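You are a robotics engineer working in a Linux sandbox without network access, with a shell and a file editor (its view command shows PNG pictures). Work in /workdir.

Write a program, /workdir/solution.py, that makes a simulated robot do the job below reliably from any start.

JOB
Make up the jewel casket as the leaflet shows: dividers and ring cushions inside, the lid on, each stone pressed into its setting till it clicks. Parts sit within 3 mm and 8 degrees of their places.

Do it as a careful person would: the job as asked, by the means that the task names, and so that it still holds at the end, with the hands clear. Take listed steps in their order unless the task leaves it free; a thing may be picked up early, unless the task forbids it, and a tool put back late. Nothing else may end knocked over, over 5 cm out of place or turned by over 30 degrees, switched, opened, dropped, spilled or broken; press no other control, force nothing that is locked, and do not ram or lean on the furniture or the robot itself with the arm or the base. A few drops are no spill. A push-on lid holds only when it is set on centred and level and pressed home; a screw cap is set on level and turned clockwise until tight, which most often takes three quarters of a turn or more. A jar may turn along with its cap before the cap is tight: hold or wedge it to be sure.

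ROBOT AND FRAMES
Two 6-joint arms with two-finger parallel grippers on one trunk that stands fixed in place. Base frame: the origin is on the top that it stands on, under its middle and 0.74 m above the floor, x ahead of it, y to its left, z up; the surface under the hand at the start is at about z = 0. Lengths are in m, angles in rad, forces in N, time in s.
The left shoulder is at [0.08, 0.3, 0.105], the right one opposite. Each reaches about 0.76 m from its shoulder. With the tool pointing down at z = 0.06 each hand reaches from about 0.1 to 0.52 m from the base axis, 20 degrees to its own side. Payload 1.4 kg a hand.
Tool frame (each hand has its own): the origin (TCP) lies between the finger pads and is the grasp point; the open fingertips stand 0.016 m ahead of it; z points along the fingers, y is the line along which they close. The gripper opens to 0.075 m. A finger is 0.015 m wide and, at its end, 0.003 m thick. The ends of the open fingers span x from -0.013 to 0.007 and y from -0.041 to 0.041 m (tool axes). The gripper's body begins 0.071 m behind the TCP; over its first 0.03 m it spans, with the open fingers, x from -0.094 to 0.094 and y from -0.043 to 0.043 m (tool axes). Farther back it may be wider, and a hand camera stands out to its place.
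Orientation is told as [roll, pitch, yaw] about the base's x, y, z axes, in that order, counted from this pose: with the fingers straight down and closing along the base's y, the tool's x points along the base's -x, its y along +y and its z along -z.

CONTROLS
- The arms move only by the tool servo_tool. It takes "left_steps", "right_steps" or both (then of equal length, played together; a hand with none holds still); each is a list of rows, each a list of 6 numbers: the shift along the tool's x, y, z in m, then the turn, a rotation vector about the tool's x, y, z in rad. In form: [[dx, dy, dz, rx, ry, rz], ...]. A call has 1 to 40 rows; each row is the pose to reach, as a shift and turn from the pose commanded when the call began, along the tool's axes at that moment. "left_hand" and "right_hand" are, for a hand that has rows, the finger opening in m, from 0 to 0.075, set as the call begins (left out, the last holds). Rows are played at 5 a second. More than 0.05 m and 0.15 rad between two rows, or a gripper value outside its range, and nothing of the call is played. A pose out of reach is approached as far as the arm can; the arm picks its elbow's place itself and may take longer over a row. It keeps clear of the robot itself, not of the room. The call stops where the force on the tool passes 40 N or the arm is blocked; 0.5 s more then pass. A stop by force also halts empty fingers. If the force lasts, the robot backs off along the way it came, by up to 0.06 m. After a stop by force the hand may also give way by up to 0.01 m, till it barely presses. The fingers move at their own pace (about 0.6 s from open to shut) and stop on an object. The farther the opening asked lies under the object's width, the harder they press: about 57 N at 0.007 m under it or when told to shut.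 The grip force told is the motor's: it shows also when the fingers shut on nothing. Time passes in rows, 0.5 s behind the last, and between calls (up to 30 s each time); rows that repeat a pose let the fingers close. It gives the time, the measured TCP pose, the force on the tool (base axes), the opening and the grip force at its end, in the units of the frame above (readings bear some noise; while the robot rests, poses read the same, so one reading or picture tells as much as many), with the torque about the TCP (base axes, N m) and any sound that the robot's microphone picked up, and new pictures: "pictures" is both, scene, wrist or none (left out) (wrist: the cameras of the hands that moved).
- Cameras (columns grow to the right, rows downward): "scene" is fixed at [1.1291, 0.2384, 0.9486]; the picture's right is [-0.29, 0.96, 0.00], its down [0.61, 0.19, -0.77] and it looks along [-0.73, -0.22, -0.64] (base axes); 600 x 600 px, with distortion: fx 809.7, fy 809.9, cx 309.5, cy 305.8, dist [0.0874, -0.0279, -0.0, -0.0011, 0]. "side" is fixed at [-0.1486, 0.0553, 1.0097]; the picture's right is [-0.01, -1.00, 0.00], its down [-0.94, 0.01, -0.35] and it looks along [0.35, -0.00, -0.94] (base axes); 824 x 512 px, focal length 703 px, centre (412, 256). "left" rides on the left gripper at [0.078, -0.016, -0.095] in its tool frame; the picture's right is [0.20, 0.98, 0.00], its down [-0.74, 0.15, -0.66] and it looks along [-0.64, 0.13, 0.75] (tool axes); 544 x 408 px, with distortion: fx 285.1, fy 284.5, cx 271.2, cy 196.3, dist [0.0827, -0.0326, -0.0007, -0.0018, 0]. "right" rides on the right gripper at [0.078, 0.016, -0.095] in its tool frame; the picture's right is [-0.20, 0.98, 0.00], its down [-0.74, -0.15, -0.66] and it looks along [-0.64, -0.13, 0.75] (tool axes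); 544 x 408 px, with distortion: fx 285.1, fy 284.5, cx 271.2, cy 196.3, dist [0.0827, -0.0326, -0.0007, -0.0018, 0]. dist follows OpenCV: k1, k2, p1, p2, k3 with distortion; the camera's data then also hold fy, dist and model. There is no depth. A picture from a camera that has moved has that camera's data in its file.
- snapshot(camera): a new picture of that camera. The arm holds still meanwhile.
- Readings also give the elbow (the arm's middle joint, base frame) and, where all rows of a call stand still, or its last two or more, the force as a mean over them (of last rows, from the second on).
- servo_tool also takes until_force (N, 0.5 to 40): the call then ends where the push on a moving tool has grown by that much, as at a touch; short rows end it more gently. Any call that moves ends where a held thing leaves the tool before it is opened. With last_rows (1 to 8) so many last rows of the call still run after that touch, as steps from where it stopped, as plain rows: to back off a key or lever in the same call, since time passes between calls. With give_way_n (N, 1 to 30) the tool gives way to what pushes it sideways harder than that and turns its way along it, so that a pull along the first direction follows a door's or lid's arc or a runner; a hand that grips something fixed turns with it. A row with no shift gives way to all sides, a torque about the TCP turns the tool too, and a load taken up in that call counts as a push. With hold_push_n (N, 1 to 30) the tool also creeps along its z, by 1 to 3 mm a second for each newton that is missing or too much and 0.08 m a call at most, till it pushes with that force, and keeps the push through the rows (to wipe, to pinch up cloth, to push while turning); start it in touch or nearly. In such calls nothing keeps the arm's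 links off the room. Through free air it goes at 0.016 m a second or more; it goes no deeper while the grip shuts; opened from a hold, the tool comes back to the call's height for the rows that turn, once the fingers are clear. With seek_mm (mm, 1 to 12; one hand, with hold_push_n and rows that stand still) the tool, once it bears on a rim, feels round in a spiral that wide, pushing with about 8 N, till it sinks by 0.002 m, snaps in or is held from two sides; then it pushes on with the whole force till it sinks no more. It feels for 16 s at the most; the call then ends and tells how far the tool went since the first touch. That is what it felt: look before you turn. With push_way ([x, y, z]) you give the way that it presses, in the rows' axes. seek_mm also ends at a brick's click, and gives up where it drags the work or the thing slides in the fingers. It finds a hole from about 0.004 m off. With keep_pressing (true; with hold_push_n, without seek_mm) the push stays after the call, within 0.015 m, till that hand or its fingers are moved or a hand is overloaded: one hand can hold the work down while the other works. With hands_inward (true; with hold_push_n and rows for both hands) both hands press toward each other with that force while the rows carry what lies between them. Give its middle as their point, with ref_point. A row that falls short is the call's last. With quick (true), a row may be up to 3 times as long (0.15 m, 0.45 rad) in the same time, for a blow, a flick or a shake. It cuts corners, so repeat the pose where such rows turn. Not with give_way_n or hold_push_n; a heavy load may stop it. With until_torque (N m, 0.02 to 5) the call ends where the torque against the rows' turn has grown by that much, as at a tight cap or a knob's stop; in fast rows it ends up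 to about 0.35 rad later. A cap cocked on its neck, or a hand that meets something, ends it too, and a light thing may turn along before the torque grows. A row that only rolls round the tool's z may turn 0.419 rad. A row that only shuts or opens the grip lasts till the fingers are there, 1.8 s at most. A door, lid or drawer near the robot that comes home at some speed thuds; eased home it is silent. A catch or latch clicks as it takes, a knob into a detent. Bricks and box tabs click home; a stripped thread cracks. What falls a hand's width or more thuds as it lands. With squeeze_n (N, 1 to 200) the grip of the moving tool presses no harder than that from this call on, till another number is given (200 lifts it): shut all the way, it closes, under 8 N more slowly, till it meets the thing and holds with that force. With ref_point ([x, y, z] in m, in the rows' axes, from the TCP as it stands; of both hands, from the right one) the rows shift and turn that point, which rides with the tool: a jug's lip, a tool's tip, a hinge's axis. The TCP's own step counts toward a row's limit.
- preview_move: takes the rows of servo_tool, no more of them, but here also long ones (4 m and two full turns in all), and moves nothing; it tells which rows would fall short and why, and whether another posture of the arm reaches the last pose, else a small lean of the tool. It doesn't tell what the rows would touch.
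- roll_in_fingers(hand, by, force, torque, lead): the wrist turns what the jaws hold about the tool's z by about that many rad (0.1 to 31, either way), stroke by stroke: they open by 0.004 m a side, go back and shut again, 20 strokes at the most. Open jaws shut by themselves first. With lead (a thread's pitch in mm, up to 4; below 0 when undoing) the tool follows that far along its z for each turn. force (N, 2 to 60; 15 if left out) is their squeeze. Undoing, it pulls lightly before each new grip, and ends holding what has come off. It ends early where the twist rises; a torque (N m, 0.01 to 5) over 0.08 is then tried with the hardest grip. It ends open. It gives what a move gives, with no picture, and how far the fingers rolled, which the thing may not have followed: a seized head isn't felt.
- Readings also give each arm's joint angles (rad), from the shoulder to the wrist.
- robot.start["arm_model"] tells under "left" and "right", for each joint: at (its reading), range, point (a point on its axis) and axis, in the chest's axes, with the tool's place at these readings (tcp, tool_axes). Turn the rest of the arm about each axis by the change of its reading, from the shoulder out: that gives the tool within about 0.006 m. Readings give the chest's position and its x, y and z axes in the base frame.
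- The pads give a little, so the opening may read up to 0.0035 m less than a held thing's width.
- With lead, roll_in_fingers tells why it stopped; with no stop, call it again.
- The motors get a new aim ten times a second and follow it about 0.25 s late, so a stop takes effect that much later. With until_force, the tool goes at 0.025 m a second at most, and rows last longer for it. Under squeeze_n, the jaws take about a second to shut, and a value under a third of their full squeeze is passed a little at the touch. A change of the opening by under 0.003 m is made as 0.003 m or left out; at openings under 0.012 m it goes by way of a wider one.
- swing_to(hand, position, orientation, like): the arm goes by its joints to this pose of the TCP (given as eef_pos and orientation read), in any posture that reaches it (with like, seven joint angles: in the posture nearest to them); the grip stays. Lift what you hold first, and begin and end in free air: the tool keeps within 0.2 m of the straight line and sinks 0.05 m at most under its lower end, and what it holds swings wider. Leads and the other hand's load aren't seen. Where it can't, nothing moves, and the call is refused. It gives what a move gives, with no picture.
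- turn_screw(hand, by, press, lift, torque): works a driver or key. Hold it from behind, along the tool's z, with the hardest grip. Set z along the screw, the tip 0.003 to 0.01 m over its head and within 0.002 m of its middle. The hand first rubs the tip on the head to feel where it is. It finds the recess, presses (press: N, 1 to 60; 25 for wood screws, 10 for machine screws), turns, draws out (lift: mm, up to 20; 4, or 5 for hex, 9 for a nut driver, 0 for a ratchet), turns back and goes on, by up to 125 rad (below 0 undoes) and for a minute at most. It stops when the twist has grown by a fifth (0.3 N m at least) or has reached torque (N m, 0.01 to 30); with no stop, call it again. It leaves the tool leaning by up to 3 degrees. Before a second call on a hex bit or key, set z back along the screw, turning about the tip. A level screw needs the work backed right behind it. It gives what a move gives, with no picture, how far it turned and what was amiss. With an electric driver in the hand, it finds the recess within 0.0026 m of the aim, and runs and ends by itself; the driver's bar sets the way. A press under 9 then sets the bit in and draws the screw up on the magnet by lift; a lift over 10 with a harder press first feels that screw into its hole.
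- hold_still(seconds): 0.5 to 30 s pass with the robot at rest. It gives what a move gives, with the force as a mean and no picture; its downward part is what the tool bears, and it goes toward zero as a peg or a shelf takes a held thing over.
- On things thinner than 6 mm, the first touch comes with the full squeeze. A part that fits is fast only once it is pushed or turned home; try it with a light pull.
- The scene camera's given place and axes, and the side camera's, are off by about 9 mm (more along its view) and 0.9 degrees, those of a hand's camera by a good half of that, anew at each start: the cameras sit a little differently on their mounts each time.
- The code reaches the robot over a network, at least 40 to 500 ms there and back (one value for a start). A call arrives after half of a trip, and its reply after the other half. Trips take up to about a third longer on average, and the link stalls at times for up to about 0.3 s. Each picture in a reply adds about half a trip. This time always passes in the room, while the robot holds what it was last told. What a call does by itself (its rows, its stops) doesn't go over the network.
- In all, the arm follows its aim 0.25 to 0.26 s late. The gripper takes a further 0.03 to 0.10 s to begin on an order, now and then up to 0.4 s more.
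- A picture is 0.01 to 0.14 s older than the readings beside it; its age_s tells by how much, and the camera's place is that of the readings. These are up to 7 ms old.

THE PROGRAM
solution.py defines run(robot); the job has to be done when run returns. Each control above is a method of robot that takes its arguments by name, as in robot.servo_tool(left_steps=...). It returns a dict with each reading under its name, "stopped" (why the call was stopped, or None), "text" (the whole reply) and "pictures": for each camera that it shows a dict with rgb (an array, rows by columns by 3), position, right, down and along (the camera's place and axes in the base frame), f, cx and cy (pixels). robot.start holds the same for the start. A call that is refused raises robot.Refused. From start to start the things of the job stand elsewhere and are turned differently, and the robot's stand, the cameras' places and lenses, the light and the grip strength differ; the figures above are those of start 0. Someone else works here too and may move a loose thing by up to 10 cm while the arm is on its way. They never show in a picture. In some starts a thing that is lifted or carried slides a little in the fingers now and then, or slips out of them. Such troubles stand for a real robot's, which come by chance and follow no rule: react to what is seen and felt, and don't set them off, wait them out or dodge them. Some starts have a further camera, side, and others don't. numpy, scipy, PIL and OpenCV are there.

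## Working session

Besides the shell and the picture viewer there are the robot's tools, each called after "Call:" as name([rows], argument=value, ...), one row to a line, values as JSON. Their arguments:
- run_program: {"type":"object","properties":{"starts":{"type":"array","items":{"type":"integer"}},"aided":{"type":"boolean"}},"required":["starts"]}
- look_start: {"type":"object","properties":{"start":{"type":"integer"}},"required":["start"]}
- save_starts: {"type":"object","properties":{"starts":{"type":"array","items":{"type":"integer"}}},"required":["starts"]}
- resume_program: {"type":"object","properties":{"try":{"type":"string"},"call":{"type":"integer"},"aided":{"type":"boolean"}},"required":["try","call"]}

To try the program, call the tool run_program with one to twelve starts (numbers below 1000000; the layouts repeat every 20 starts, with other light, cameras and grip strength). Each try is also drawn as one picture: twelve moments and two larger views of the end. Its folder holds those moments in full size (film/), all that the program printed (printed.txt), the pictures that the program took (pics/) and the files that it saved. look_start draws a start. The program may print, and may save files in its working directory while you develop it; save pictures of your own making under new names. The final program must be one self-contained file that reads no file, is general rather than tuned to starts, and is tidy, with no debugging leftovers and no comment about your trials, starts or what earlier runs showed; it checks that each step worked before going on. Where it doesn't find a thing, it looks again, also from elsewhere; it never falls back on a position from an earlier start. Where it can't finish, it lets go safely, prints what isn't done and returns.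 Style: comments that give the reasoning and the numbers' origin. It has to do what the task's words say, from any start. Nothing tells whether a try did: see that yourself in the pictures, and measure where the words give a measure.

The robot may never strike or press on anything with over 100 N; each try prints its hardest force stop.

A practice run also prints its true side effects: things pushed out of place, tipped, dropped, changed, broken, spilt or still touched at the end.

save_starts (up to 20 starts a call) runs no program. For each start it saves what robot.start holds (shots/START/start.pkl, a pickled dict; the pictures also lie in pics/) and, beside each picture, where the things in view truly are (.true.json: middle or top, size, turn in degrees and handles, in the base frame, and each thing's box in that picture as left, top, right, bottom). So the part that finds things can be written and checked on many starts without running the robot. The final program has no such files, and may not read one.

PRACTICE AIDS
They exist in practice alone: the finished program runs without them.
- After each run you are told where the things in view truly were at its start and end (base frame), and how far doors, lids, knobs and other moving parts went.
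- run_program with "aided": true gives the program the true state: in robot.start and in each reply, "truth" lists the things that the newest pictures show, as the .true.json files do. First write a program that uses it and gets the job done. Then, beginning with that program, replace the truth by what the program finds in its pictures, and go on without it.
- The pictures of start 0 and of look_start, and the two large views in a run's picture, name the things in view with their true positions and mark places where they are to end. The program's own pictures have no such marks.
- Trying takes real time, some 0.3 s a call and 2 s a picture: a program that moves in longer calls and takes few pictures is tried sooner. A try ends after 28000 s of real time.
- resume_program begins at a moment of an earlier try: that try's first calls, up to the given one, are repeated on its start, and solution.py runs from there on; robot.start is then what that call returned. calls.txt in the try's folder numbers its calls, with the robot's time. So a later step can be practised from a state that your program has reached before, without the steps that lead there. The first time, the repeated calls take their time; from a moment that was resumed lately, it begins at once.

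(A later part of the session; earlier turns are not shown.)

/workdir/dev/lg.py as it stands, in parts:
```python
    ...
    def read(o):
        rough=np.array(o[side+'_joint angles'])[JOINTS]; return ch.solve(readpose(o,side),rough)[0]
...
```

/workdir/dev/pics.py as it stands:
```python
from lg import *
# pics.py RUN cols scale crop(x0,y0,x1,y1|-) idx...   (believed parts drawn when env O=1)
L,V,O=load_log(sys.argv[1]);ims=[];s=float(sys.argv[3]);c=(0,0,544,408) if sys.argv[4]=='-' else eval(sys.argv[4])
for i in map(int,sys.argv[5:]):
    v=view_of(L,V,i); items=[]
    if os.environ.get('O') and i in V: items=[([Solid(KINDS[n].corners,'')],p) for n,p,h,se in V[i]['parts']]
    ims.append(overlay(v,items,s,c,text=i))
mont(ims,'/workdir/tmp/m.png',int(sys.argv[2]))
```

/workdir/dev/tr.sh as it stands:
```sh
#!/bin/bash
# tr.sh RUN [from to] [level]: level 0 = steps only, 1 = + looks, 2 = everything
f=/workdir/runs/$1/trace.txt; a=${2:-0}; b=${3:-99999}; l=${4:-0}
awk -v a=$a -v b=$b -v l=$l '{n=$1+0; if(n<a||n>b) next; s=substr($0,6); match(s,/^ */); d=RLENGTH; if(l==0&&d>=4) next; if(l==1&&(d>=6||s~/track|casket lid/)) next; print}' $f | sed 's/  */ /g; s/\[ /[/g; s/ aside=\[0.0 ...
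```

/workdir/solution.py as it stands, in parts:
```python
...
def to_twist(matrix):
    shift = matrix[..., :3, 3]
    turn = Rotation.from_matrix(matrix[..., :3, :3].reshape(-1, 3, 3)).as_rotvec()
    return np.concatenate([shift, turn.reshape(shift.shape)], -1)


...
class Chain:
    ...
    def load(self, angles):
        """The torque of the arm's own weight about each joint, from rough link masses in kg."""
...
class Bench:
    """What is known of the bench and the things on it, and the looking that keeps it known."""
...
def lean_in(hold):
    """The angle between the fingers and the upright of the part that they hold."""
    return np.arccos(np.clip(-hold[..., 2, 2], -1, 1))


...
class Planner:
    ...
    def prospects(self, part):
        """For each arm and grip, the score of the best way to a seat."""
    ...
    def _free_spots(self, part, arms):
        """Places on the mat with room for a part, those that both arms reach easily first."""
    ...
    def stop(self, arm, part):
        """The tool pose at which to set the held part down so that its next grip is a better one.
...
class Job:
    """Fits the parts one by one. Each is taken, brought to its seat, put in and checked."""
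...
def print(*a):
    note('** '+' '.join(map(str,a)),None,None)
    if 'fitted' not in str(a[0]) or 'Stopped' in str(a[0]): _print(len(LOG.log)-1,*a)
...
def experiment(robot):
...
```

```bash
cd /workdir; bash dev/tr.sh 056_start272 50 360 1 | cut -c1-170 | head -150
```

```text
 58 closed l d[-0.2 -0.5 -0.3] r[0.1 -0.3 -0.1] at[-85 211 34] gap=2.1 width=3.0
 60 in hand n=41 share=0.84 q=0.77
 60 hold est[-85.1 200.0 23.1] y-90 t0 true[-85 200 23] y-90 t1 slid=[-0.1 0.1 0.4 -0.1 0.1 0.0] gap=2.1
 61 put l d[-85.3 200.3 13.4] r[0.3 -0.0 -0.0] at[-85 212 52] seat=0
 64 ** drop long divider [-9.0 57.0 133.0]
 64 ** long divider: dropped (fitted)
 69 spot kind=long divider scores=[0.91, 0.96, 0.96] at=[21.5 49.0 46.0]
 69 fallen views=1 tilt=92 n=59 share=0.92 q=[np.float64(0.82), np.float64(0.82), np.float64(0.75), np.float64(0.74), np.float64(0.75), np.float64(0.77)]
 69 notch est[20.4 42.4 39.2] y36 t88 true[20 42 39] y-125 t90 darker=-1.17
 69 new kind=long divider at=[20.4 42.4 39.2]
 69 take kind=long divider at=[20.4 42.4 39.2]
 69 pick r d[-89.8 -420.2 85.2] r[-6.8 21.1 -88.9] at[-83 -399 160] est[20.4 42.4 39.2] y36 t88 true[20 42 39] y-125 t90 score=1.88 lean=90 gap=38.0
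 74 fallen views=1 tilt=90 n=91 share=0.87 q=[np.float64(0.71), np.float64(0.71), np.float64(0.63), np.float64(0.61), np.float64(0.63), np.float64(0.72)]
 74 notch est[20.6 42.8 39.2] y35 t90 true[20 42 39] y-125 t90 darker=-1.06
 74 fallen views=1 tilt=90 n=91 share=0.87 q=[np.float64(0.71), np.float64(0.7), np.float64(0.61), np.float64(0.61), np.float64(0.71), np.float64(0.72)]
 74 notch est[20.7 42.8 39.2] y35 t90 true[20 42 39] y-125 t90 darker=-1.06
 74 pick l d[-93.5 378.6 85.7] r[-13.1 13.3 -18.6] at[-88 401 161] est[20.7 42.8 39.2] y35 t90 true[20 42 39] y-125 t90 score=1.94 lean=90 gap=38.0
 80 mount side=left share=0.53 at=[69.5 -23.9 -91.7]
 80 fallen views=1 tilt=89 n=83 share=0.77 q=[np.float64(0.74), np.float64(0.73), np.float64(0.73), np.float64(0.71), np.float64(0.74), np.float64(0.74)]
 80 notch est[20.0 42.8 39.1] y35 t89 true[20 42 39] y-125 t90 darker=1.49
 80 fallen views=2 tilt=89 n=178 share=0.83 q=[np.float64(0.7), np.float64(0.7), np.float64(0.42), np.float64(0.43), np.float64(0.71), np.float64(0.71)]
 80 notch est[20.0 42.7 39.1] y35 t91 true[20 42 39] y-125 t90 darker=-2.56
 80 pick l d[3.0 -0.2 1.3] r[-0.8 1.2 -1.4] at[8 22 76] est[20.0 42.7 39.1] y35 t91 true[20 42 39] y-125 t90 score=2.0 lean=90 gap=38.0
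 90 closed l d[-0.3 0.7 -4.0] r[0.2 0.3 0.2] at[5 23 41] gap=21.6 width=22.0
 92 in hand n=58 share=0.87 q=0.82
 92 hold est[19.4 42.5 39.0] y35 t91 true[20 42 39] y-126 t90 slid=[-0.8 -0.1 -0.2 0.8 -0.1 0.7] gap=21.6
 95 in hand n=55 share=0.82 q=0.77
 95 hold est[19.6 42.3 55.9] y35 t90 true[20 42 56] y-126 t90 slid=[-0.6 -0.2 -0.4 0.7 -0.2 0.7] gap=21.6
 95 meet grips=6 ease=1.52 merit=-2.26
 101 in hand n=63 share=0.94 q=0.88
 101 hold est[-88.9 37.9 125.4] y-165 t55 true[-89 38 125] y15 t54 slid=[0.4 0.0 0.3 -0.2 -0.3 0.1] gap=21.6
 101 offer l d[-0.0 -0.2 0.5] r[-0.3 -0.3 -0.2] at[-68 50 133] est[-88.5 37.8 125.2] y-165 t54 true[-89 38 125] y15 t54
 106 mount side=right share=0.53 at=[84.8 17.8 -102.1]
 112 closed r d[0.4 0.4 1.1] r[-0.1 0.0 -0.0] at[-107 24 133] gap=2.4 width=3.0
 119 in hand n=47 share=0.9 q=0.84
 119 hold est[-87.9 37.2 125.4] y-166 t54 true[-89 38 125] y15 t54 slid=[-0.3 -0.3 0.6 0.2 0.4 0.0] gap=2.4
 119 set down r d[-111.5 -0.1 91.7] r[-4.8 -75.3 101.8] at[-106 23 133] tilt=44 on_mat=False
 123 in hand n=42 share=0.81 q=0.72
 123 hold est[5.0 22.5 60.8] y55 t46 true[3 20 64] y-125 t39 slid=[0.0 -0.5 -2.3 -0.1 4.6 -0.1] gap=2.4
 144 fallen views=1 tilt=152 n=60 share=0.81 q=[np.float64(0.66), np.float64(0.61), np.float64(0.34), np.float64(0.37), np.float64(0.38), np.float64(0.68)]
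 144 notch est[2.6 11.7 15.8] y54 t28 true[-2 10 27] y-125 t0 darker=-0.01
 147 take kind=long divider at=[2.6 11.7 15.8]
 154 fallen views=1 tilt=2 n=75 share=0.81 q=[np.float64(0.74), np.float64(0.74), np.float64(0.52), np.float64(0.07), np.float64(0.71), np.float64(0.53)]
 154 notch est[4.3 14.7 23.1] y55 t2 true[-2 10 27] y-125 t0 darker=0.1
 154 fallen views=1 tilt=2 n=76 share=0.8 q=[np.float64(0.75), np.float64(0.72), np.float64(0.58), np.float64(0.58), np.float64(0.57), np.float64(0.74)]
 154 notch est[3.8 14.7 23.7] y55 t2 true[-2 10 27] y-125 t0 darker=0.1
 154 pick l d[-22.3 -4.0 14.0] r[19.2 -28.5 -34.1] at[-25 1 79] est[3.8 14.7 23.7] y55 t2 true[-2 10 27] y-125 t0 score=3.9 lean=0 gap=19.0
 159 mount side=left share=0.27 at=[69.5 -23.9 -91.7]
 159 fallen views=1 tilt=26 n=61 share=0.81 q=[np.float64(0.76), np.float64(0.78), np.float64(0.43), np.float64(0.39), np.float64(0.42), np.float64(0.76)]
 159 notch est[0.9 16.1 25.0] y49 t154 true[-2 10 27] y-125 t0 darker=-0.08
 159 fallen views=2 tilt=0 n=136 share=0.83 q=[np.float64(0.58), np.float64(0.57), np.float64(0.49), np.float64(0.49), np.float64(0.33), np.float64(0.79)]
 159 notch est[-2.0 10.1 27.0] y55 t0 true[-2 10 27] y-125 t0 darker=0.0
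 159 pick l d[6.0 5.4 -3.0] r[0.8 1.7 0.3] at[-3 6 65] est[-2.0 10.1 27.0] y55 t0 true[-2 10 27] y-125 t0 score=4.0 lean=0 gap=19.0
 164 fallen views=1 tilt=0 n=84 share=0.88 q=[np.float64(0.84), np.float64(0.83), np.float64(0.8), np.float64(0.74), np.float64(0.77), np.float64(0.82)]
 164 notch est[-2.0 9.0 25.9] y55 t0 true[-2 10 27] y-125 t0 darker=0.21
 164 fallen views=3 tilt=180 n=219 share=0.85 q=[np.float64(0.76), np.float64(0.54), np.float64(0.49), np.float64(0.49), np.float64(0.52), np.float64(0.77)]
 164 notch est[-1.8 10.5 26.9] y55 t0 true[-2 10 27] y-125 t0 darker=-0.15
 164 pick l d[-8.0 -10.0 22.2] r[-20.4 4.6 44.4] at[-3 10 91] est[-1.8 10.5 26.9] y55 t0 true[-2 10 27] y-125 t0 score=3.9 lean=0 gap=19.0
 169 mount side=left share=0.3 at=[69.5 -23.9 -91.7]
 169 fallen views=1 tilt=159 n=64 share=0.94 q=[np.float64(0.8), np.float64(0.83), np.float64(0.45), np.float64(0.19), np.float64(0.49), np.float64(0.9)]
 169 notch est[-3.7 6.9 27.2] y51 t159 true[-2 10 27] y-125 t0 darker=0.03
 169 fallen views=4 tilt=180 n=277 share=0.84 q=[np.float64(0.52), np.float64(0.76), np.float64(0.75), np.float64(0.42), np.float64(0.4), np.float64(0.41)]
 169 notch est[-2.1 10.0 26.9] y55 t0 true[-2 10 27] y-125 t0 darker=-0.21
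 169 pick l d[-0.5 -0.7 0.9] r[-0.4 0.2 -0.3] at[4 19 69] est[-2.1 10.0 26.9] y55 t0 true[-2 10 27] y-125 t0 score=4.0 lean=0 gap=19.0
 178 closed l d[-0.1 0.4 -1.0] r[0.2 0.0 -0.1] at[5 20 37] gap=2.1 width=3.0
 180 in hand n=34 share=0.68 q=0.65
 180 hold est[-2.5 9.9 27.0] y55 t0 true[-2 10 27] y-125 t0 slid=[0.4 0.1 0.1 -0.0 -0.4 -0.0] gap=2.1
 181 put l d[4.1 7.8 15.8] r[0.5 0.3 -35.3] at[4 20 54] seat=0
 186 in hand n=50 share=1.0 q=0.99
 186 hold est[0.8 1.9 86.8] y90 t0 true[0 2 87] y-90 t0 slid=[0.7 0.0 -0.1 -0.0 -0.3 -0.0] gap=2.1
 189 in hand n=50 share=1.0 q=0.97
 189 hold est[-0.1 1.9 69.1] y90 t1 true[0 2 69] y-90 t0 slid=[0.7 0.0 -0.1 0.0 -0.4 -0.0] gap=2.1
 224 in l d[-0.1 -0.4 -0.2] r[0.1 -0.0 -0.1] at[0 14 38]
 231 fallen views=1 tilt=178 n=89 share=0.9 q=[np.float64(0.83), np.float64(0.84), np.float64(0.84), np.float64(0.84), np.float64(0.87), np.float64(0.82)]
 231 notch est[-1.3 -0.4 24.2] y90 t2 true[0 1 27] y-90 t0 darker=-0.04
 242 touch l d[-0.1 0.1 -1.5] r[0.1 0.1 0.1] at[-1 12 52] across=0.87 excess=-1.5
 244 ** long divider: fitted
 244 take kind=short divider at=[9.7 132.1 22.8]
 244 pick l d[-22.7 -119.7 16.2] r[-0.0 0.5 -149.8] at[-1 12 81] est[9.7 132.1 22.8] y180 t0 true[10 135 23] y0 t0 score=3.24 lean=0 gap=19.0
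 249 pick l d[-11.9 -2.9 1.0] r[-35.1 -21.0 -116.3] at[10 132 65] est[10.0 135.1 23.0] y-180 t0 true[10 135 23] y0 t0 score=3.24 lean=0 gap=19.0
 254 mount side=left share=0.79 at=[69.5 -23.9 -91.7]
 254 locate kind=short divider tilt=0.1 n=138 share=0.86 q=0.8
 254 pick l d[-1.0 0.2 2.4] r[-0.6 -0.4 0.1] at[21 135 67] est[10.0 135.1 23.0] y-180 t0 true[10 135 23] y0 t0 score=3.36 lean=0 gap=19.0
 262 closed l d[-0.1 -0.1 -0.9] r[-0.3 0.1 0.0] at[22 135 34] gap=2.1 width=3.0
 264 in hand n=43 share=0.78 q=0.71
 264 hold est[10.4 134.8 23.0] y-180 t0 true[10 135 23] y0 t0 slid=[0.2 0.1 0.4 -0.1 0.6 -0.0] gap=2.1
 265 put l d[8.9 114.3 12.1] r[-0.2 0.6 -0.1] at[21 136 50] seat=1
 267 ** drop short divider [22.0 135.0 68.0]
 267 ** short divider: dropped (fitted)
 273 spot kind=short divider scores=[0.98, 0.98, 0.91] at=[7.5 119.0 16.0]
 273 fallen views=1 tilt=116 n=44 share=1.0 q=[np.float64(0.97), np.float64(0.98), np.float64(0.78), np.float64(0.82), np.float64(0.8), np.float64(0.77)]
 273 notch est[8.5 120.5 18.0] y-1 t116 true[9 120 18] y0 t115 darker=0.32
 273 new kind=short divider at=[8.5 120.5 18.0]
 273 take kind=short divider at=[8.5 120.5 18.0]
 273 pick r d[-79.2 -522.2 100.4] r[-0.0 -2.9 145.9] at[-83 -402 158] est[8.5 120.5 18.0] y-1 t116 true[9 120 18] y0 t115 score=0.05 lean=114 gap=29.5
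 279 fallen views=1 tilt=66 n=81 share=0.96 q=[np.float64(0.86), np.float64(0.86), np.float64(0.86), np.float64(0.07), np.float64(0.87), np.float64(0.87)]
 279 notch est[7.4 120.3 18.8] y0 t114 true[9 120 18] y0 t115 darker=-0.4
 279 fallen views=1 tilt=66 n=81 share=0.96 q=[np.float64(0.86), np.float64(0.86), np.float64(0.86), np.float64(0.09), np.float64(0.87), np.float64(0.87)]
 279 notch est[7.4 120.3 18.8] y0 t114 true[9 120 18] y0 t115 darker=-0.4
 279 pick r d[14.1 2.3 2.2] r[1.0 -34.7 17.6] at[10 122 62] est[7.4 120.3 18.8] y0 t114 true[9 120 18] y0 t115 score=1.13 lean=108 gap=38.0
 284 mount side=right share=0.78 at=[84.8 17.8 -102.1]
 284 fallen views=1 tilt=115 n=67 share=0.96 q=[np.float64(0.88), np.float64(0.88), np.float64(0.69), np.float64(0.87), np.float64(0.87), np.float64(0.87)]
 284 notch est[9.0 120.5 18.5] y-1 t115 true[9 120 18] y0 t115 darker=0.52
 284 fallen views=2 tilt=114 n=143 share=0.93 q=[np.float64(0.84), np.float64(0.84), np.float64(0.84), np.float64(0.83), np.float64(0.83), np.float64(0.83)]
 284 notch est[9.0 120.5 18.2] y0 t114 true[9 120 18] y0 t115 darker=0.92
 284 pick r d[-0.5 0.4 3.9] r[-0.1 -10.1 179.5] at[-4 121 62] est[9.0 120.5 18.2] y0 t114 true[9 120 18] y0 t115 score=0.88 lean=114 gap=38.0
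 290 mount side=right share=0.69 at=[84.8 17.8 -102.1]
 290 fallen views=1 tilt=66 n=71 share=0.97 q=[np.float64(0.92), np.float64(0.91), np.float64(0.9), np.float64(0.92), np.float64(0.92), np.float64(0.92)]
 290 notch est[8.1 120.9 18.3] y0 t114 true[9 120 18] y0 t115 darker=-0.53
 290 fallen views=3 tilt=114 n=215 share=0.95 q=[np.float64(0.87), np.float64(0.87), np.float64(0.87), np.float64(0.86), np.float64(0.86), np.float64(0.86)]
 290 notch est[8.2 120.9 18.5] y0 t114 true[9 120 18] y0 t115 darker=1.44
 290 pick r d[1.6 -0.1 7.2] r[0.7 -0.3 0.1] at[-2 121 65] est[8.2 120.9 18.5] y0 t114 true[9 120 18] y0 t115 score=0.9 lean=114 gap=38.0
 295 !! stopped=stopped in row 1 (right hand): the held thing left the tool; the commanded pose is now the measured one heard=None
 296 closed r d[-0.3 -0.3 -0.3] r[0.0 -0.3 -0.2] at[-4 121 28] gap=2.7 width=22.0
 298 ** short divider: the fingers closed on nothing
 301 take kind=short divider at=[8.2 120.9 18.5]
 301 pick r d[0.8 0.5 51.2] r[-3.3 -15.6 179.2] at[-3 120 110] est[8.2 120.9 18.5] y0 t114 true[9 120 18] y0 t115 score=0.59 lean=108 gap=26.200000000000003
 306 fallen views=1 tilt=180 n=75 share=0.97 q=[np.float64(0.78), np.float64(0.91), np.float64(0.9), np.float64(0.9), np.float64(0.33), np.float64(0.79)]
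 306 notch est[9.1 120.6 23.0] y26 t180 true[9 120 23] y0 t180 darker=0.16
 306 fallen views=1 tilt=180 n=75 share=0.97 q=[np.float64(0.91), np.float64(0.9), np.float64(0.77), np.float64(0.78), np.float64(0.79), np.float64(0.88)]
 306 notch est[9.1 120.4 23.1] y126 t180 true[9 120 23] y0 t180 darker=0.16
 311 fallen views=1 tilt=179 n=76 share=0.9 q=[np.float64(0.77), np.float64(0.22), np.float64(0.38), np.float64(0.36), np.float64(0.76), np.float64(0.76)]
 311 notch est[7.5 120.1 24.0] y172 t179 true[9 120 23] y0 t180 darker=0.03
 311 fallen views=2 tilt=180 n=149 share=0.93 q=[np.float64(0.83), np.float64(0.42), np.float64(0.43), np.float64(0.51), np.float64(0.51), np.float64(0.82)]
 311 notch est[9.0 120.5 22.9] y-23 t180 true[9 120 23] y0 t180 darker=0.19
 316 fallen views=1 tilt=0 n=68 share=0.83 q=[np.float64(0.7), np.float64(0.61), np.float64(0.49), np.float64(0.53), np.float64(0.61), np.float64(0.71)]
 316 notch est[8.6 121.3 22.5] y-121 t180 true[9 120 23] y0 t180 darker=-0.2
 316 fallen views=3 tilt=180 n=220 share=0.91 q=[np.float64(0.8), np.float64(0.26), np.float64(0.34), np.float64(0.48), np.float64(0.5), np.float64(0.79)]
 316 notch est[8.8 120.9 22.9] y-4 t180 true[9 120 23] y0 t180 darker=0.4
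 322 fallen views=1 tilt=0 n=81 share=0.99 q=[np.float64(0.91), np.float64(0.91), np.float64(0.91), np.float64(0.55), np.float64(0.54), np.float64(0.92)]
 322 notch est[9.7 119.9 22.5] y-130 t180 true[9 120 23] y0 t180 darker=-0.16
 322 fallen views=4 tilt=180 n=300 share=0.93 q=[np.float64(0.82), np.float64(0.82), np.float64(0.33), np.float64(0.46), np.float64(0.46), np.float64(0.81)]
 322 notch est[9.1 120.3 23.0] y-20 t180 true[9 120 23] y0 t180 darker=0.54
 327 fallen views=1 tilt=4 n=71 share=0.93 q=[np.float64(0.77), np.float64(0.74), np.float64(0.5), np.float64(0.47), np.float64(0.45), np.float64(0.78)]
 327 notch est[15.7 125.1 15.2] y-74 t176 true[9 120 23] y0 t180 darker=-0.17
 327 fallen views=4 tilt=174 n=152 share=0.47 q=[np.float64(0.38), np.float64(0.25), np.float64(0.27), np.float64(0.32), np.float64(0.19), np.float64(0.34)]
 327 notch est[11.5 121.6 19.4] y-8 t174 true[9 120 23] y0 t180 darker=0.23
 332 fallen views=1 tilt=0 n=77 share=0.93 q=[np.float64(0.81), np.float64(0.8), np.float64(0.48), np.float64(0.64), np.float64(0.81), np.float64(0.81)]
 332 notch est[9.1 120.5 23.0] y-20 t180 true[9 120 23] y0 t180 darker=-0.22
 332 fallen views=4 tilt=0 n=296 share=0.9 q=[np.float64(0.78), np.float64(0.78), np.float64(0.35), np.float64(0.49), np.float64(0.51), np.float64(0.79)]
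 332 notch est[9.1 120.5 23.0] y-18 t180 true[9 120 23] y0 t180 darker=-0.75
 337 fallen views=1 tilt=0 n=77 share=0.94 q=[np.float64(0.62), np.float64(0.6), np.float64(0.16), np.float64(0.57), np.float64(0.57), np.float64(0.84)]
 337 notch est[8.9 120.9 22.9] y91 t180 true[9 120 23] y0 t180 darker=-0.01
 337 fallen views=4 tilt=0 n=306 share=0.93 q=[np.float64(0.81), np.float64(0.81), np.float64(0.34), np.float64(0.4), np.float64(0.43), np.float64(0.82)]
 337 notch est[8.9 120.7 23.0] y-12 t180 true[9 120 23] y0 t180 darker=-0.57
 342 fallen views=1 tilt=179 n=74 share=0.99 q=[np.float64(0.94), np.float64(0.94), np.float64(0.53), np.float64(0.49), np.float64(0.41), np.float64(0.52)]
 342 notch est[8.4 120.1 22.9] y-0 t1 true[9 120 23] y0 t180 darker=-0.0
 342 fallen views=4 tilt=180 n=302 share=0.94 q=[np.float64(0.81), np.float64(0.81), np.float64(0.33), np.float64(0.46), np.float64(0.38), np.float64(0.82)]
 342 notch est[8.9 120.1 23.1] y110 t180 true[9 120 23] y0 t180 darker=0.43
 347 fallen views=1 tilt=0 n=79 share=0.98 q=[np.float64(0.87), np.float64(0.87), np.float64(0.46), np.float64(0.74), np.float64(0.74), np.float64(0.91)]
```

```bash
cd /workdir && cat dev/replay.py dev/lg.py dev/ed.py; cat dev/common.py | head -40; grep -n "def hand_points" -A25 src/*.py | head -60; grep -n "def apart" -A16 src/30_model.py
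```

```text
"""replay(run, hook, until): runs that try's own solution.py against its logged replies. hook(job_module, job, i) after each call."""
import sys,pickle,types,io,os,cv2,numpy as np
class Stop(BaseException): pass
def replay(run,hook,until=10**9,source=None):
    L,V,O=pickle.load(open(f'/workdir/runs/{run}/log.pkl','rb'))
    m=types.ModuleType('sol'); exec(compile(open(source or f'/workdir/runs/{run}/solution.py').read(),'sol','exec'),m.__dict__)
    def dec(o):
        o=dict(o); o['pictures']={h:dict(p,rgb=cv2.imdecode(p['rgb'],1)) if 'rgb' in p else p for h,p in (o.get('pictures') or {}).items()}; return o
    class R:
        class Refused(Exception): pass
        start=dec(L[0][2]); i=0
        def __getattr__(s,n):
            def f(**k):
                if J: hook(m,J[0],R.i)
                R.i+=1
                if R.i>=len(L) or R.i>until: raise Stop
                assert L[R.i][0]==n,(R.i,n,L[R.i][0])
                return dec(L[R.i][2])
            return f
    J=[]; m.note=lambda *a,**k:None; m.print=lambda *a:None; m.Bench.look=m._look
    try:
        job=m.Job(R()); J.append(job); job.make_up()
    except Stop: pass
    return m,J[0],L
from common import *
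def load_log(run):
    L,V,O=pickle.load(open(f'/workdir/runs/{run}/log.pkl','rb')); return L,V,O
def rgb(p): return cv2.imdecode(p['rgb'],1) if p['rgb'].ndim!=3 else p['rgb']
def history(L,side):
    """per call: index, commanded joint angles, read joint angles"""
    st=L[0][2]; ch=Chain(st['arm_model'][side],np.array(st['chest position']))
    def read(o):
        rough=np.array(o[side+'_joint angles'])[JOINTS]; return ch.solve(readpose(o,side),rough)[0]
    q=read(st); C=ch.forward(q)[0]; out=[(0,q,q)]; qc=q
    for i,(n,k,o,_) in enumerate(L):
        if side+'_steps' not in k: continue
        C=C@from_twist(np.array(k[side+'_steps'][-1])); q=read(o)
        if o['stopped']: C=ch.forward(q)[0]
        qc=ch.solve(C,q)[0]; out.append((i,qc,q))
    return ch,out
KINDS={k.name:k for k in KIT}
def view_of(L,V,i):
    (h,p),=L[i][2]['pictures'].items(); p=dict(p,rgb=rgb(p)); d=V.get(i)
    v=View(p,d['gain'] if d else np.ones(3))
    if d:
        v.camera=d['camera']; v=v.without([apply(d['tool'],c) for c in [s.corners for s in finger_solids(d['gap'])]+[HAND_FACE]],3)
    return v
def truth(L,O,i,name=''):
    return [(t['name'],np.round((np.array(t['centre'])-O)*1e3).astype(int).tolist(),t['yaw'],t['tilt']) for t in L[i][2].get('truth',[]) if name in t['name']]
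def sub(path, old, new):
    path='/workdir/src/'+[f for f in __import__('os').listdir('/workdir/src') if f.startswith(str(path))][0] if not str(path).startswith('/') else path
    s=open(path).read()
    assert s.count(old)==1, (s.count(old), path, old[:70])
    open(path,'w').write(s.replace(old,new))
def between(path, start, end, new):
    """replace from start marker up to (not including) end marker"""
    path='/workdir/src/'+[f for f in __import__('os').listdir('/workdir/src') if f.startswith(str(path))][0] if not str(path).startswith('/') else path
    s=open(path).read()
    assert s.count(start)==1, (s.count(start), start)
    a=s.index(start); b=s.index(end,a+len(start)) if end else len(s)
    open(path,'w').write(s[:a]+new+s[b:])
import sys,glob,pickle,os
sys.path.insert(0,'/workdir/dev')
for _f in sorted(glob.glob('/workdir/src/[0-9]*.py')): exec(compile(open(_f).read(),_f,'exec'),globals())
from mont import mont
VERBOSE=0
def note(tag,arm,target,**k):
    if VERBOSE: print(tag,k)
np.set_printoptions(suppress=True,linewidth=200,precision=3)
def mount0(h):
    s=1 if h=='right' else -1
    z=np.array([-.6435,-s*.1335,.7537]);x=np.array([-s*.2028,.9792,0]);M=pose([.0778,s*.0162,-.095]);M[:3,:3]=Rotation.from_matrix(np.c_[x,np.cross(z,x),z]).as_matrix();return M
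def readpose(o,h): r=o[h+'_orientation']; return tool_pose(o[h+'_eef_pos'],r[2],r[1],r[0])
def overlay(view,items,s=1.5,crop=None,gamma=.8,text=''):
    x0,y0,x1,y1=crop or (0,0,544,300)
    im=cv2.resize((255*(np.clip(view.rgb[y0:y1,x0:x1,::-1],0,255)/255.)**gamma).astype('uint8'),None,fx=s,fy=s,interpolation=cv2.INTER_CUBIC)
    for solids,place in items:
        for so in solids:
            p,_=outline(apply(place,so.corners),view.eye,3/285/s*1.5)
            for u in view.project(p):
                u=(u-[x0,y0]+.5)*s-.5
                if 0<=u[0]<im.shape[1]-1 and 0<=u[1]<im.shape[0]-1: im[int(round(u[1])),int(round(u[0]))]=(0,255,255)
    cv2.putText(im,str(text),(3,13),0,.45,(0,255,255),1)
    return im
def scatter(x,y,c=None,size=(420,380),title=''):
    x,y=np.asarray(x,float),np.asarray(y,float); im=np.full((size[1],size[0],3),255,np.uint8)
    n=lambda v:(v-v.min())/(np.ptp(v)+1e-12); col=cv2.applyColorMap((n(np.asarray(c,float))*255).astype(np.uint8)[None],cv2.COLORMAP_JET)[0] if c is not None else np.zeros((len(x),3))
    for a,b,k in zip(n(x),n(y),col): cv2.circle(im,(int(40+a*(size[0]-50)),int(size[1]-25-b*(size[1]-45))),2,tuple(int(u) for u in k),-1)
    for t,p in ((title,(60,12)),('%.3g'%x.min(),(35,size[1]-8)),('%.3g'%x.max(),(size[0]-45,size[1]-8)),('%.3g'%y.min(),(0,size[1]-25)),('%.3g'%y.max(),(0,25))): cv2.putText(im,t,p,0,.4,(0,0,0),1)
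    return im
src/10_shapes.py:196:def hand_points(gap):
src/10_shapes.py-197-    """Points all over the hand, closest together at the fingertips, for finding collisions."""
src/10_shapes.py-198-    rings = np.array([[(x, y, z) for x, y in ring] for z, ring in FINGER_SECTIONS]) * MM
src/10_shapes.py-199-    rings[0, :, 2] = FINGERTIP
src/10_shapes.py-200-    rings[:2, 3, 1] = 3 * MM  # to the touch, a finger is this thick right to its rear edge
src/10_shapes.py-201-    points = []
src/10_shapes.py-202-    for level in (0, 0.15, 0.3, 0.5, 0.75, 1, 1.2, 1.45, 1.7, 2, 2.5, 3):
src/10_shapes.py-203-        k = min(int(level), 2)
src/10_shapes.py-204-        ring = rings[k] + (rings[k + 1] - rings[k]) * (level - k)
src/10_shapes.py-205-        points += [ring[:2] + (ring[2:] - ring[:2]) * share for share in np.linspace(0, 1, 5)]
src/10_shapes.py-206-    finger = np.vstack(points) + (0, gap / 2, 0)
src/10_shapes.py-207-    return np.vstack([finger, finger * (1, -1, 1), HAND_BODY])
src/10_shapes.py-208-
src/10_shapes.py-209-
src/10_shapes.py-210-class Obstacle:
src/10_shapes.py-211-    """An upright prism with half sizes (a, b) between two heights; round if b is None."""
src/10_shapes.py-212-
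src/10_shapes.py-213-    def __init__(self, place, a, b, bottom, top):
src/10_shapes.py-214-        self.into = inverse(place @ pose((0, 0, (bottom + top) / 2)))
src/10_shapes.py-215-        self.half, self.radius = ((0, 0), a) if b is None else ((a, b), 0)
src/10_shapes.py-216-        self.half_height = (top - bottom) / 2
src/10_shapes.py-217-        self.top = apply(place, (0, 0, top))[2]
src/10_shapes.py-218-
src/10_shapes.py-219-    def distance(self, points):
src/10_shapes.py-220-        local = np.abs(apply(self.into, points))
src/10_shapes.py-221-        x, y = local[..., 0] - self.half[0], local[..., 1] - self.half[1]
82:    def apart(self, angles):
83-        """How much further than needed wrist and TCP stay from the other arm's first axis. The
84-        robot ends a move at about 0.11 m from the upper arm that stands there."""
85-        tool, _, points = self.forward(angles)
86-        spots = np.concatenate([points[..., 3:, :], tool[..., None, :3, 3]], -2)
87-        return length(spots[..., :2] - self.points[0, :2] * (1, -1)).min(-1) - 0.13
88-
89-    def load(self, angles):
90-        """The torque of the arm's own weight about each joint, from rough link masses in kg."""
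91-        tool, axes, points = self.forward(angles)
92-        shoulder, elbow, pitch, yaw, roll = np.moveaxis(points, -2, 0)[1:]
93-        masses = [(1.15, (shoulder + elbow) / 2), (0.7, (elbow + pitch) / 2), (0.45, yaw),
94-                  (0.37, roll), (0.75, apply(tool, (-0.035, 0, -0.1)))]
95-        torque = np.zeros(np.shape(angles))
96-        for link, (mass, middle) in enumerate(masses, start=2):
97-            moment = np.cross(middle[..., None, :] - points[..., :link, :], -9.81 * mass * UP)
98-            torque[..., :link] += (axes[..., :link, :] * moment).sum(-1)
```

```bash
cd /workdir && python3 dev/pics.py 056_start272 3 0.9 - 69 101 106 119 273 306
```

```text
(no output)
```

View /workdir/tmp/m.png

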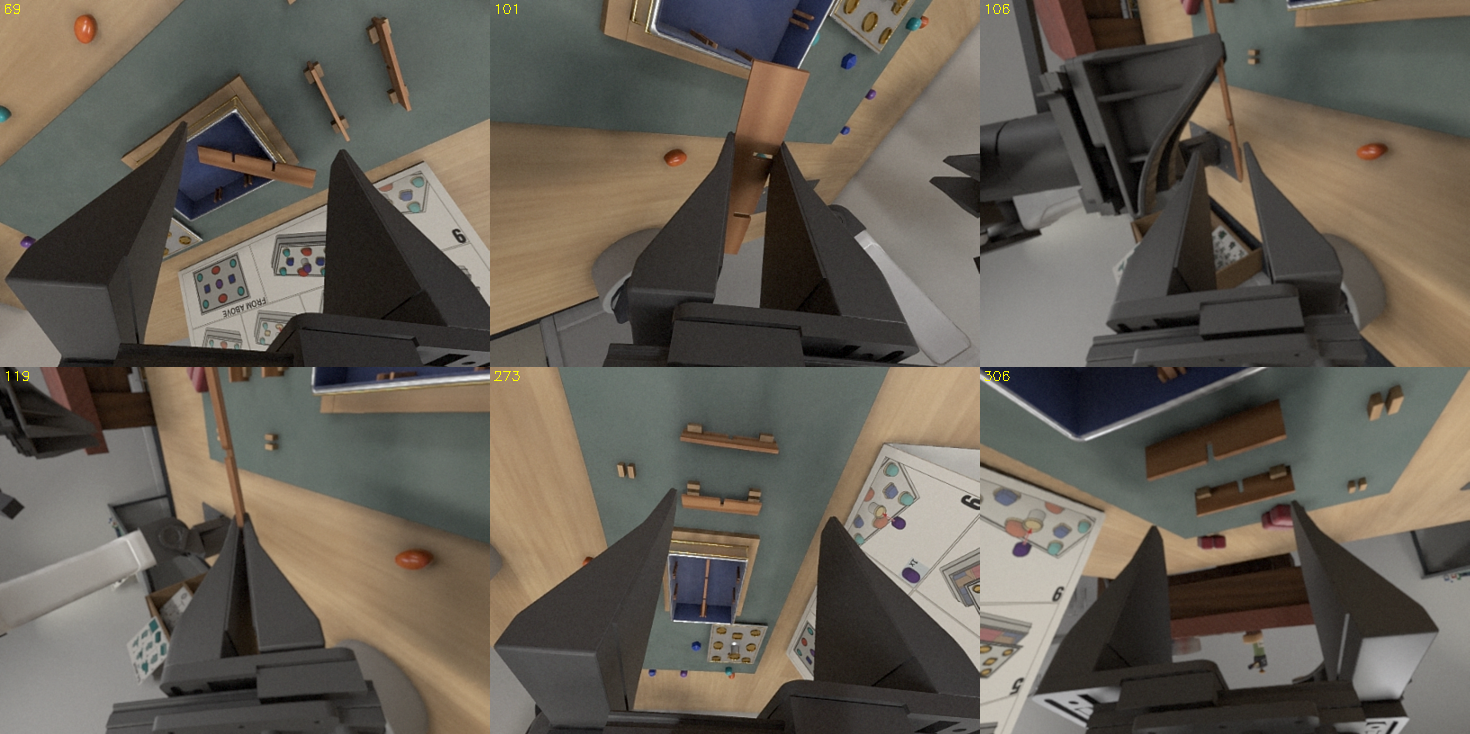

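```bash
cd /workdir && cat > tmp/r1.py <<'EOF'
import sys; sys.path.insert(0,'dev')
from replay import *
import pickle
def hook(m,job,i):
    if i==119:
        arm=job.bench.arms[0]; part=arm.load
        if part is None: return
        np=m.np; P=job.planner
        print('hold',m.to_twist(part.hold), 'lean',m.lean_in(part.hold)/m.DEG)
        pr=P.prospects(part)
        for a in job.bench.arms: print(a.side,np.round(pr[a][:36].reshape(4,9),2))
        print('spots',len(P._free_spots(part,[arm])), P._free_spots(part,[arm])[:3])
        print(P.stop(arm,part))
        raise Stop
import replay as R
src=open('runs/056_start272/solution.py').read()
L,V,O=pickle.load(open('runs/056_start272/log.pkl','rb'))
import types
m=types.ModuleType('sol'); exec(compile(src,'sol','exec'),m.__dict__)
def dec(o):
    o=dict(o); o['pictures']={h:dict(p,rgb=cv2.imdecode(p['rgb'],1)) if 'rgb' in p else p for h,p in (o.get('pictures') or {}).items()}; return o
J=[]
class Rb:
    class Refused(Exception): pass
    start=dec(L[0][2]); i=0
    def __getattr__(s,n):
        def f(**k):
            if J: hook(m,J[0],Rb.i)
            Rb.i+=1
            assert L[Rb.i][0]==n,(Rb.i,n)
            return dec(L[Rb.i][2])
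        return f
m.note=lambda *a,**k:None; m.print=lambda *a:None; m.Bench.look=m._look
init=m.Job.__init__
def keep(s,r): init(s,r); J.append(s)
m.Job.__init__=keep
try: m.experiment(Rb())
except Stop: pass
EOF
time python3 tmp/r1.py
```

```text
hold [ 0.0 -0.0  0.0  0.0  2.7  0.0] lean 23.59268835939362
right [[ 1.0  1.0  1.0  1.0  1.0  1.0  0.3 -inf -inf]
 [ 1.0  1.0  1.0  1.0  1.0  0.9 -inf -inf -inf]
 [ 0.9  0.9  0.9  0.9  0.9  0.4 -inf -inf -inf]
 [ 0.9  0.9  0.9  0.9  0.9  0.1 -inf -inf -inf]]
left [[ 1.0  1.0  1.0  1.0  1.0  1.0  0.3 -inf -inf]
 [ 1.0  1.0  1.0  1.0  1.0  0.9 -inf -inf -inf]
 [ 0.9  0.9  0.9  0.9  0.9  0.4 -inf -inf -inf]
 [ 0.9  0.9  0.9  0.9  0.9  0.1 -inf -inf -inf]]
spots 0 []
None
real	0m26.081s
user	0m25.802s
sys	0m0.571s
```

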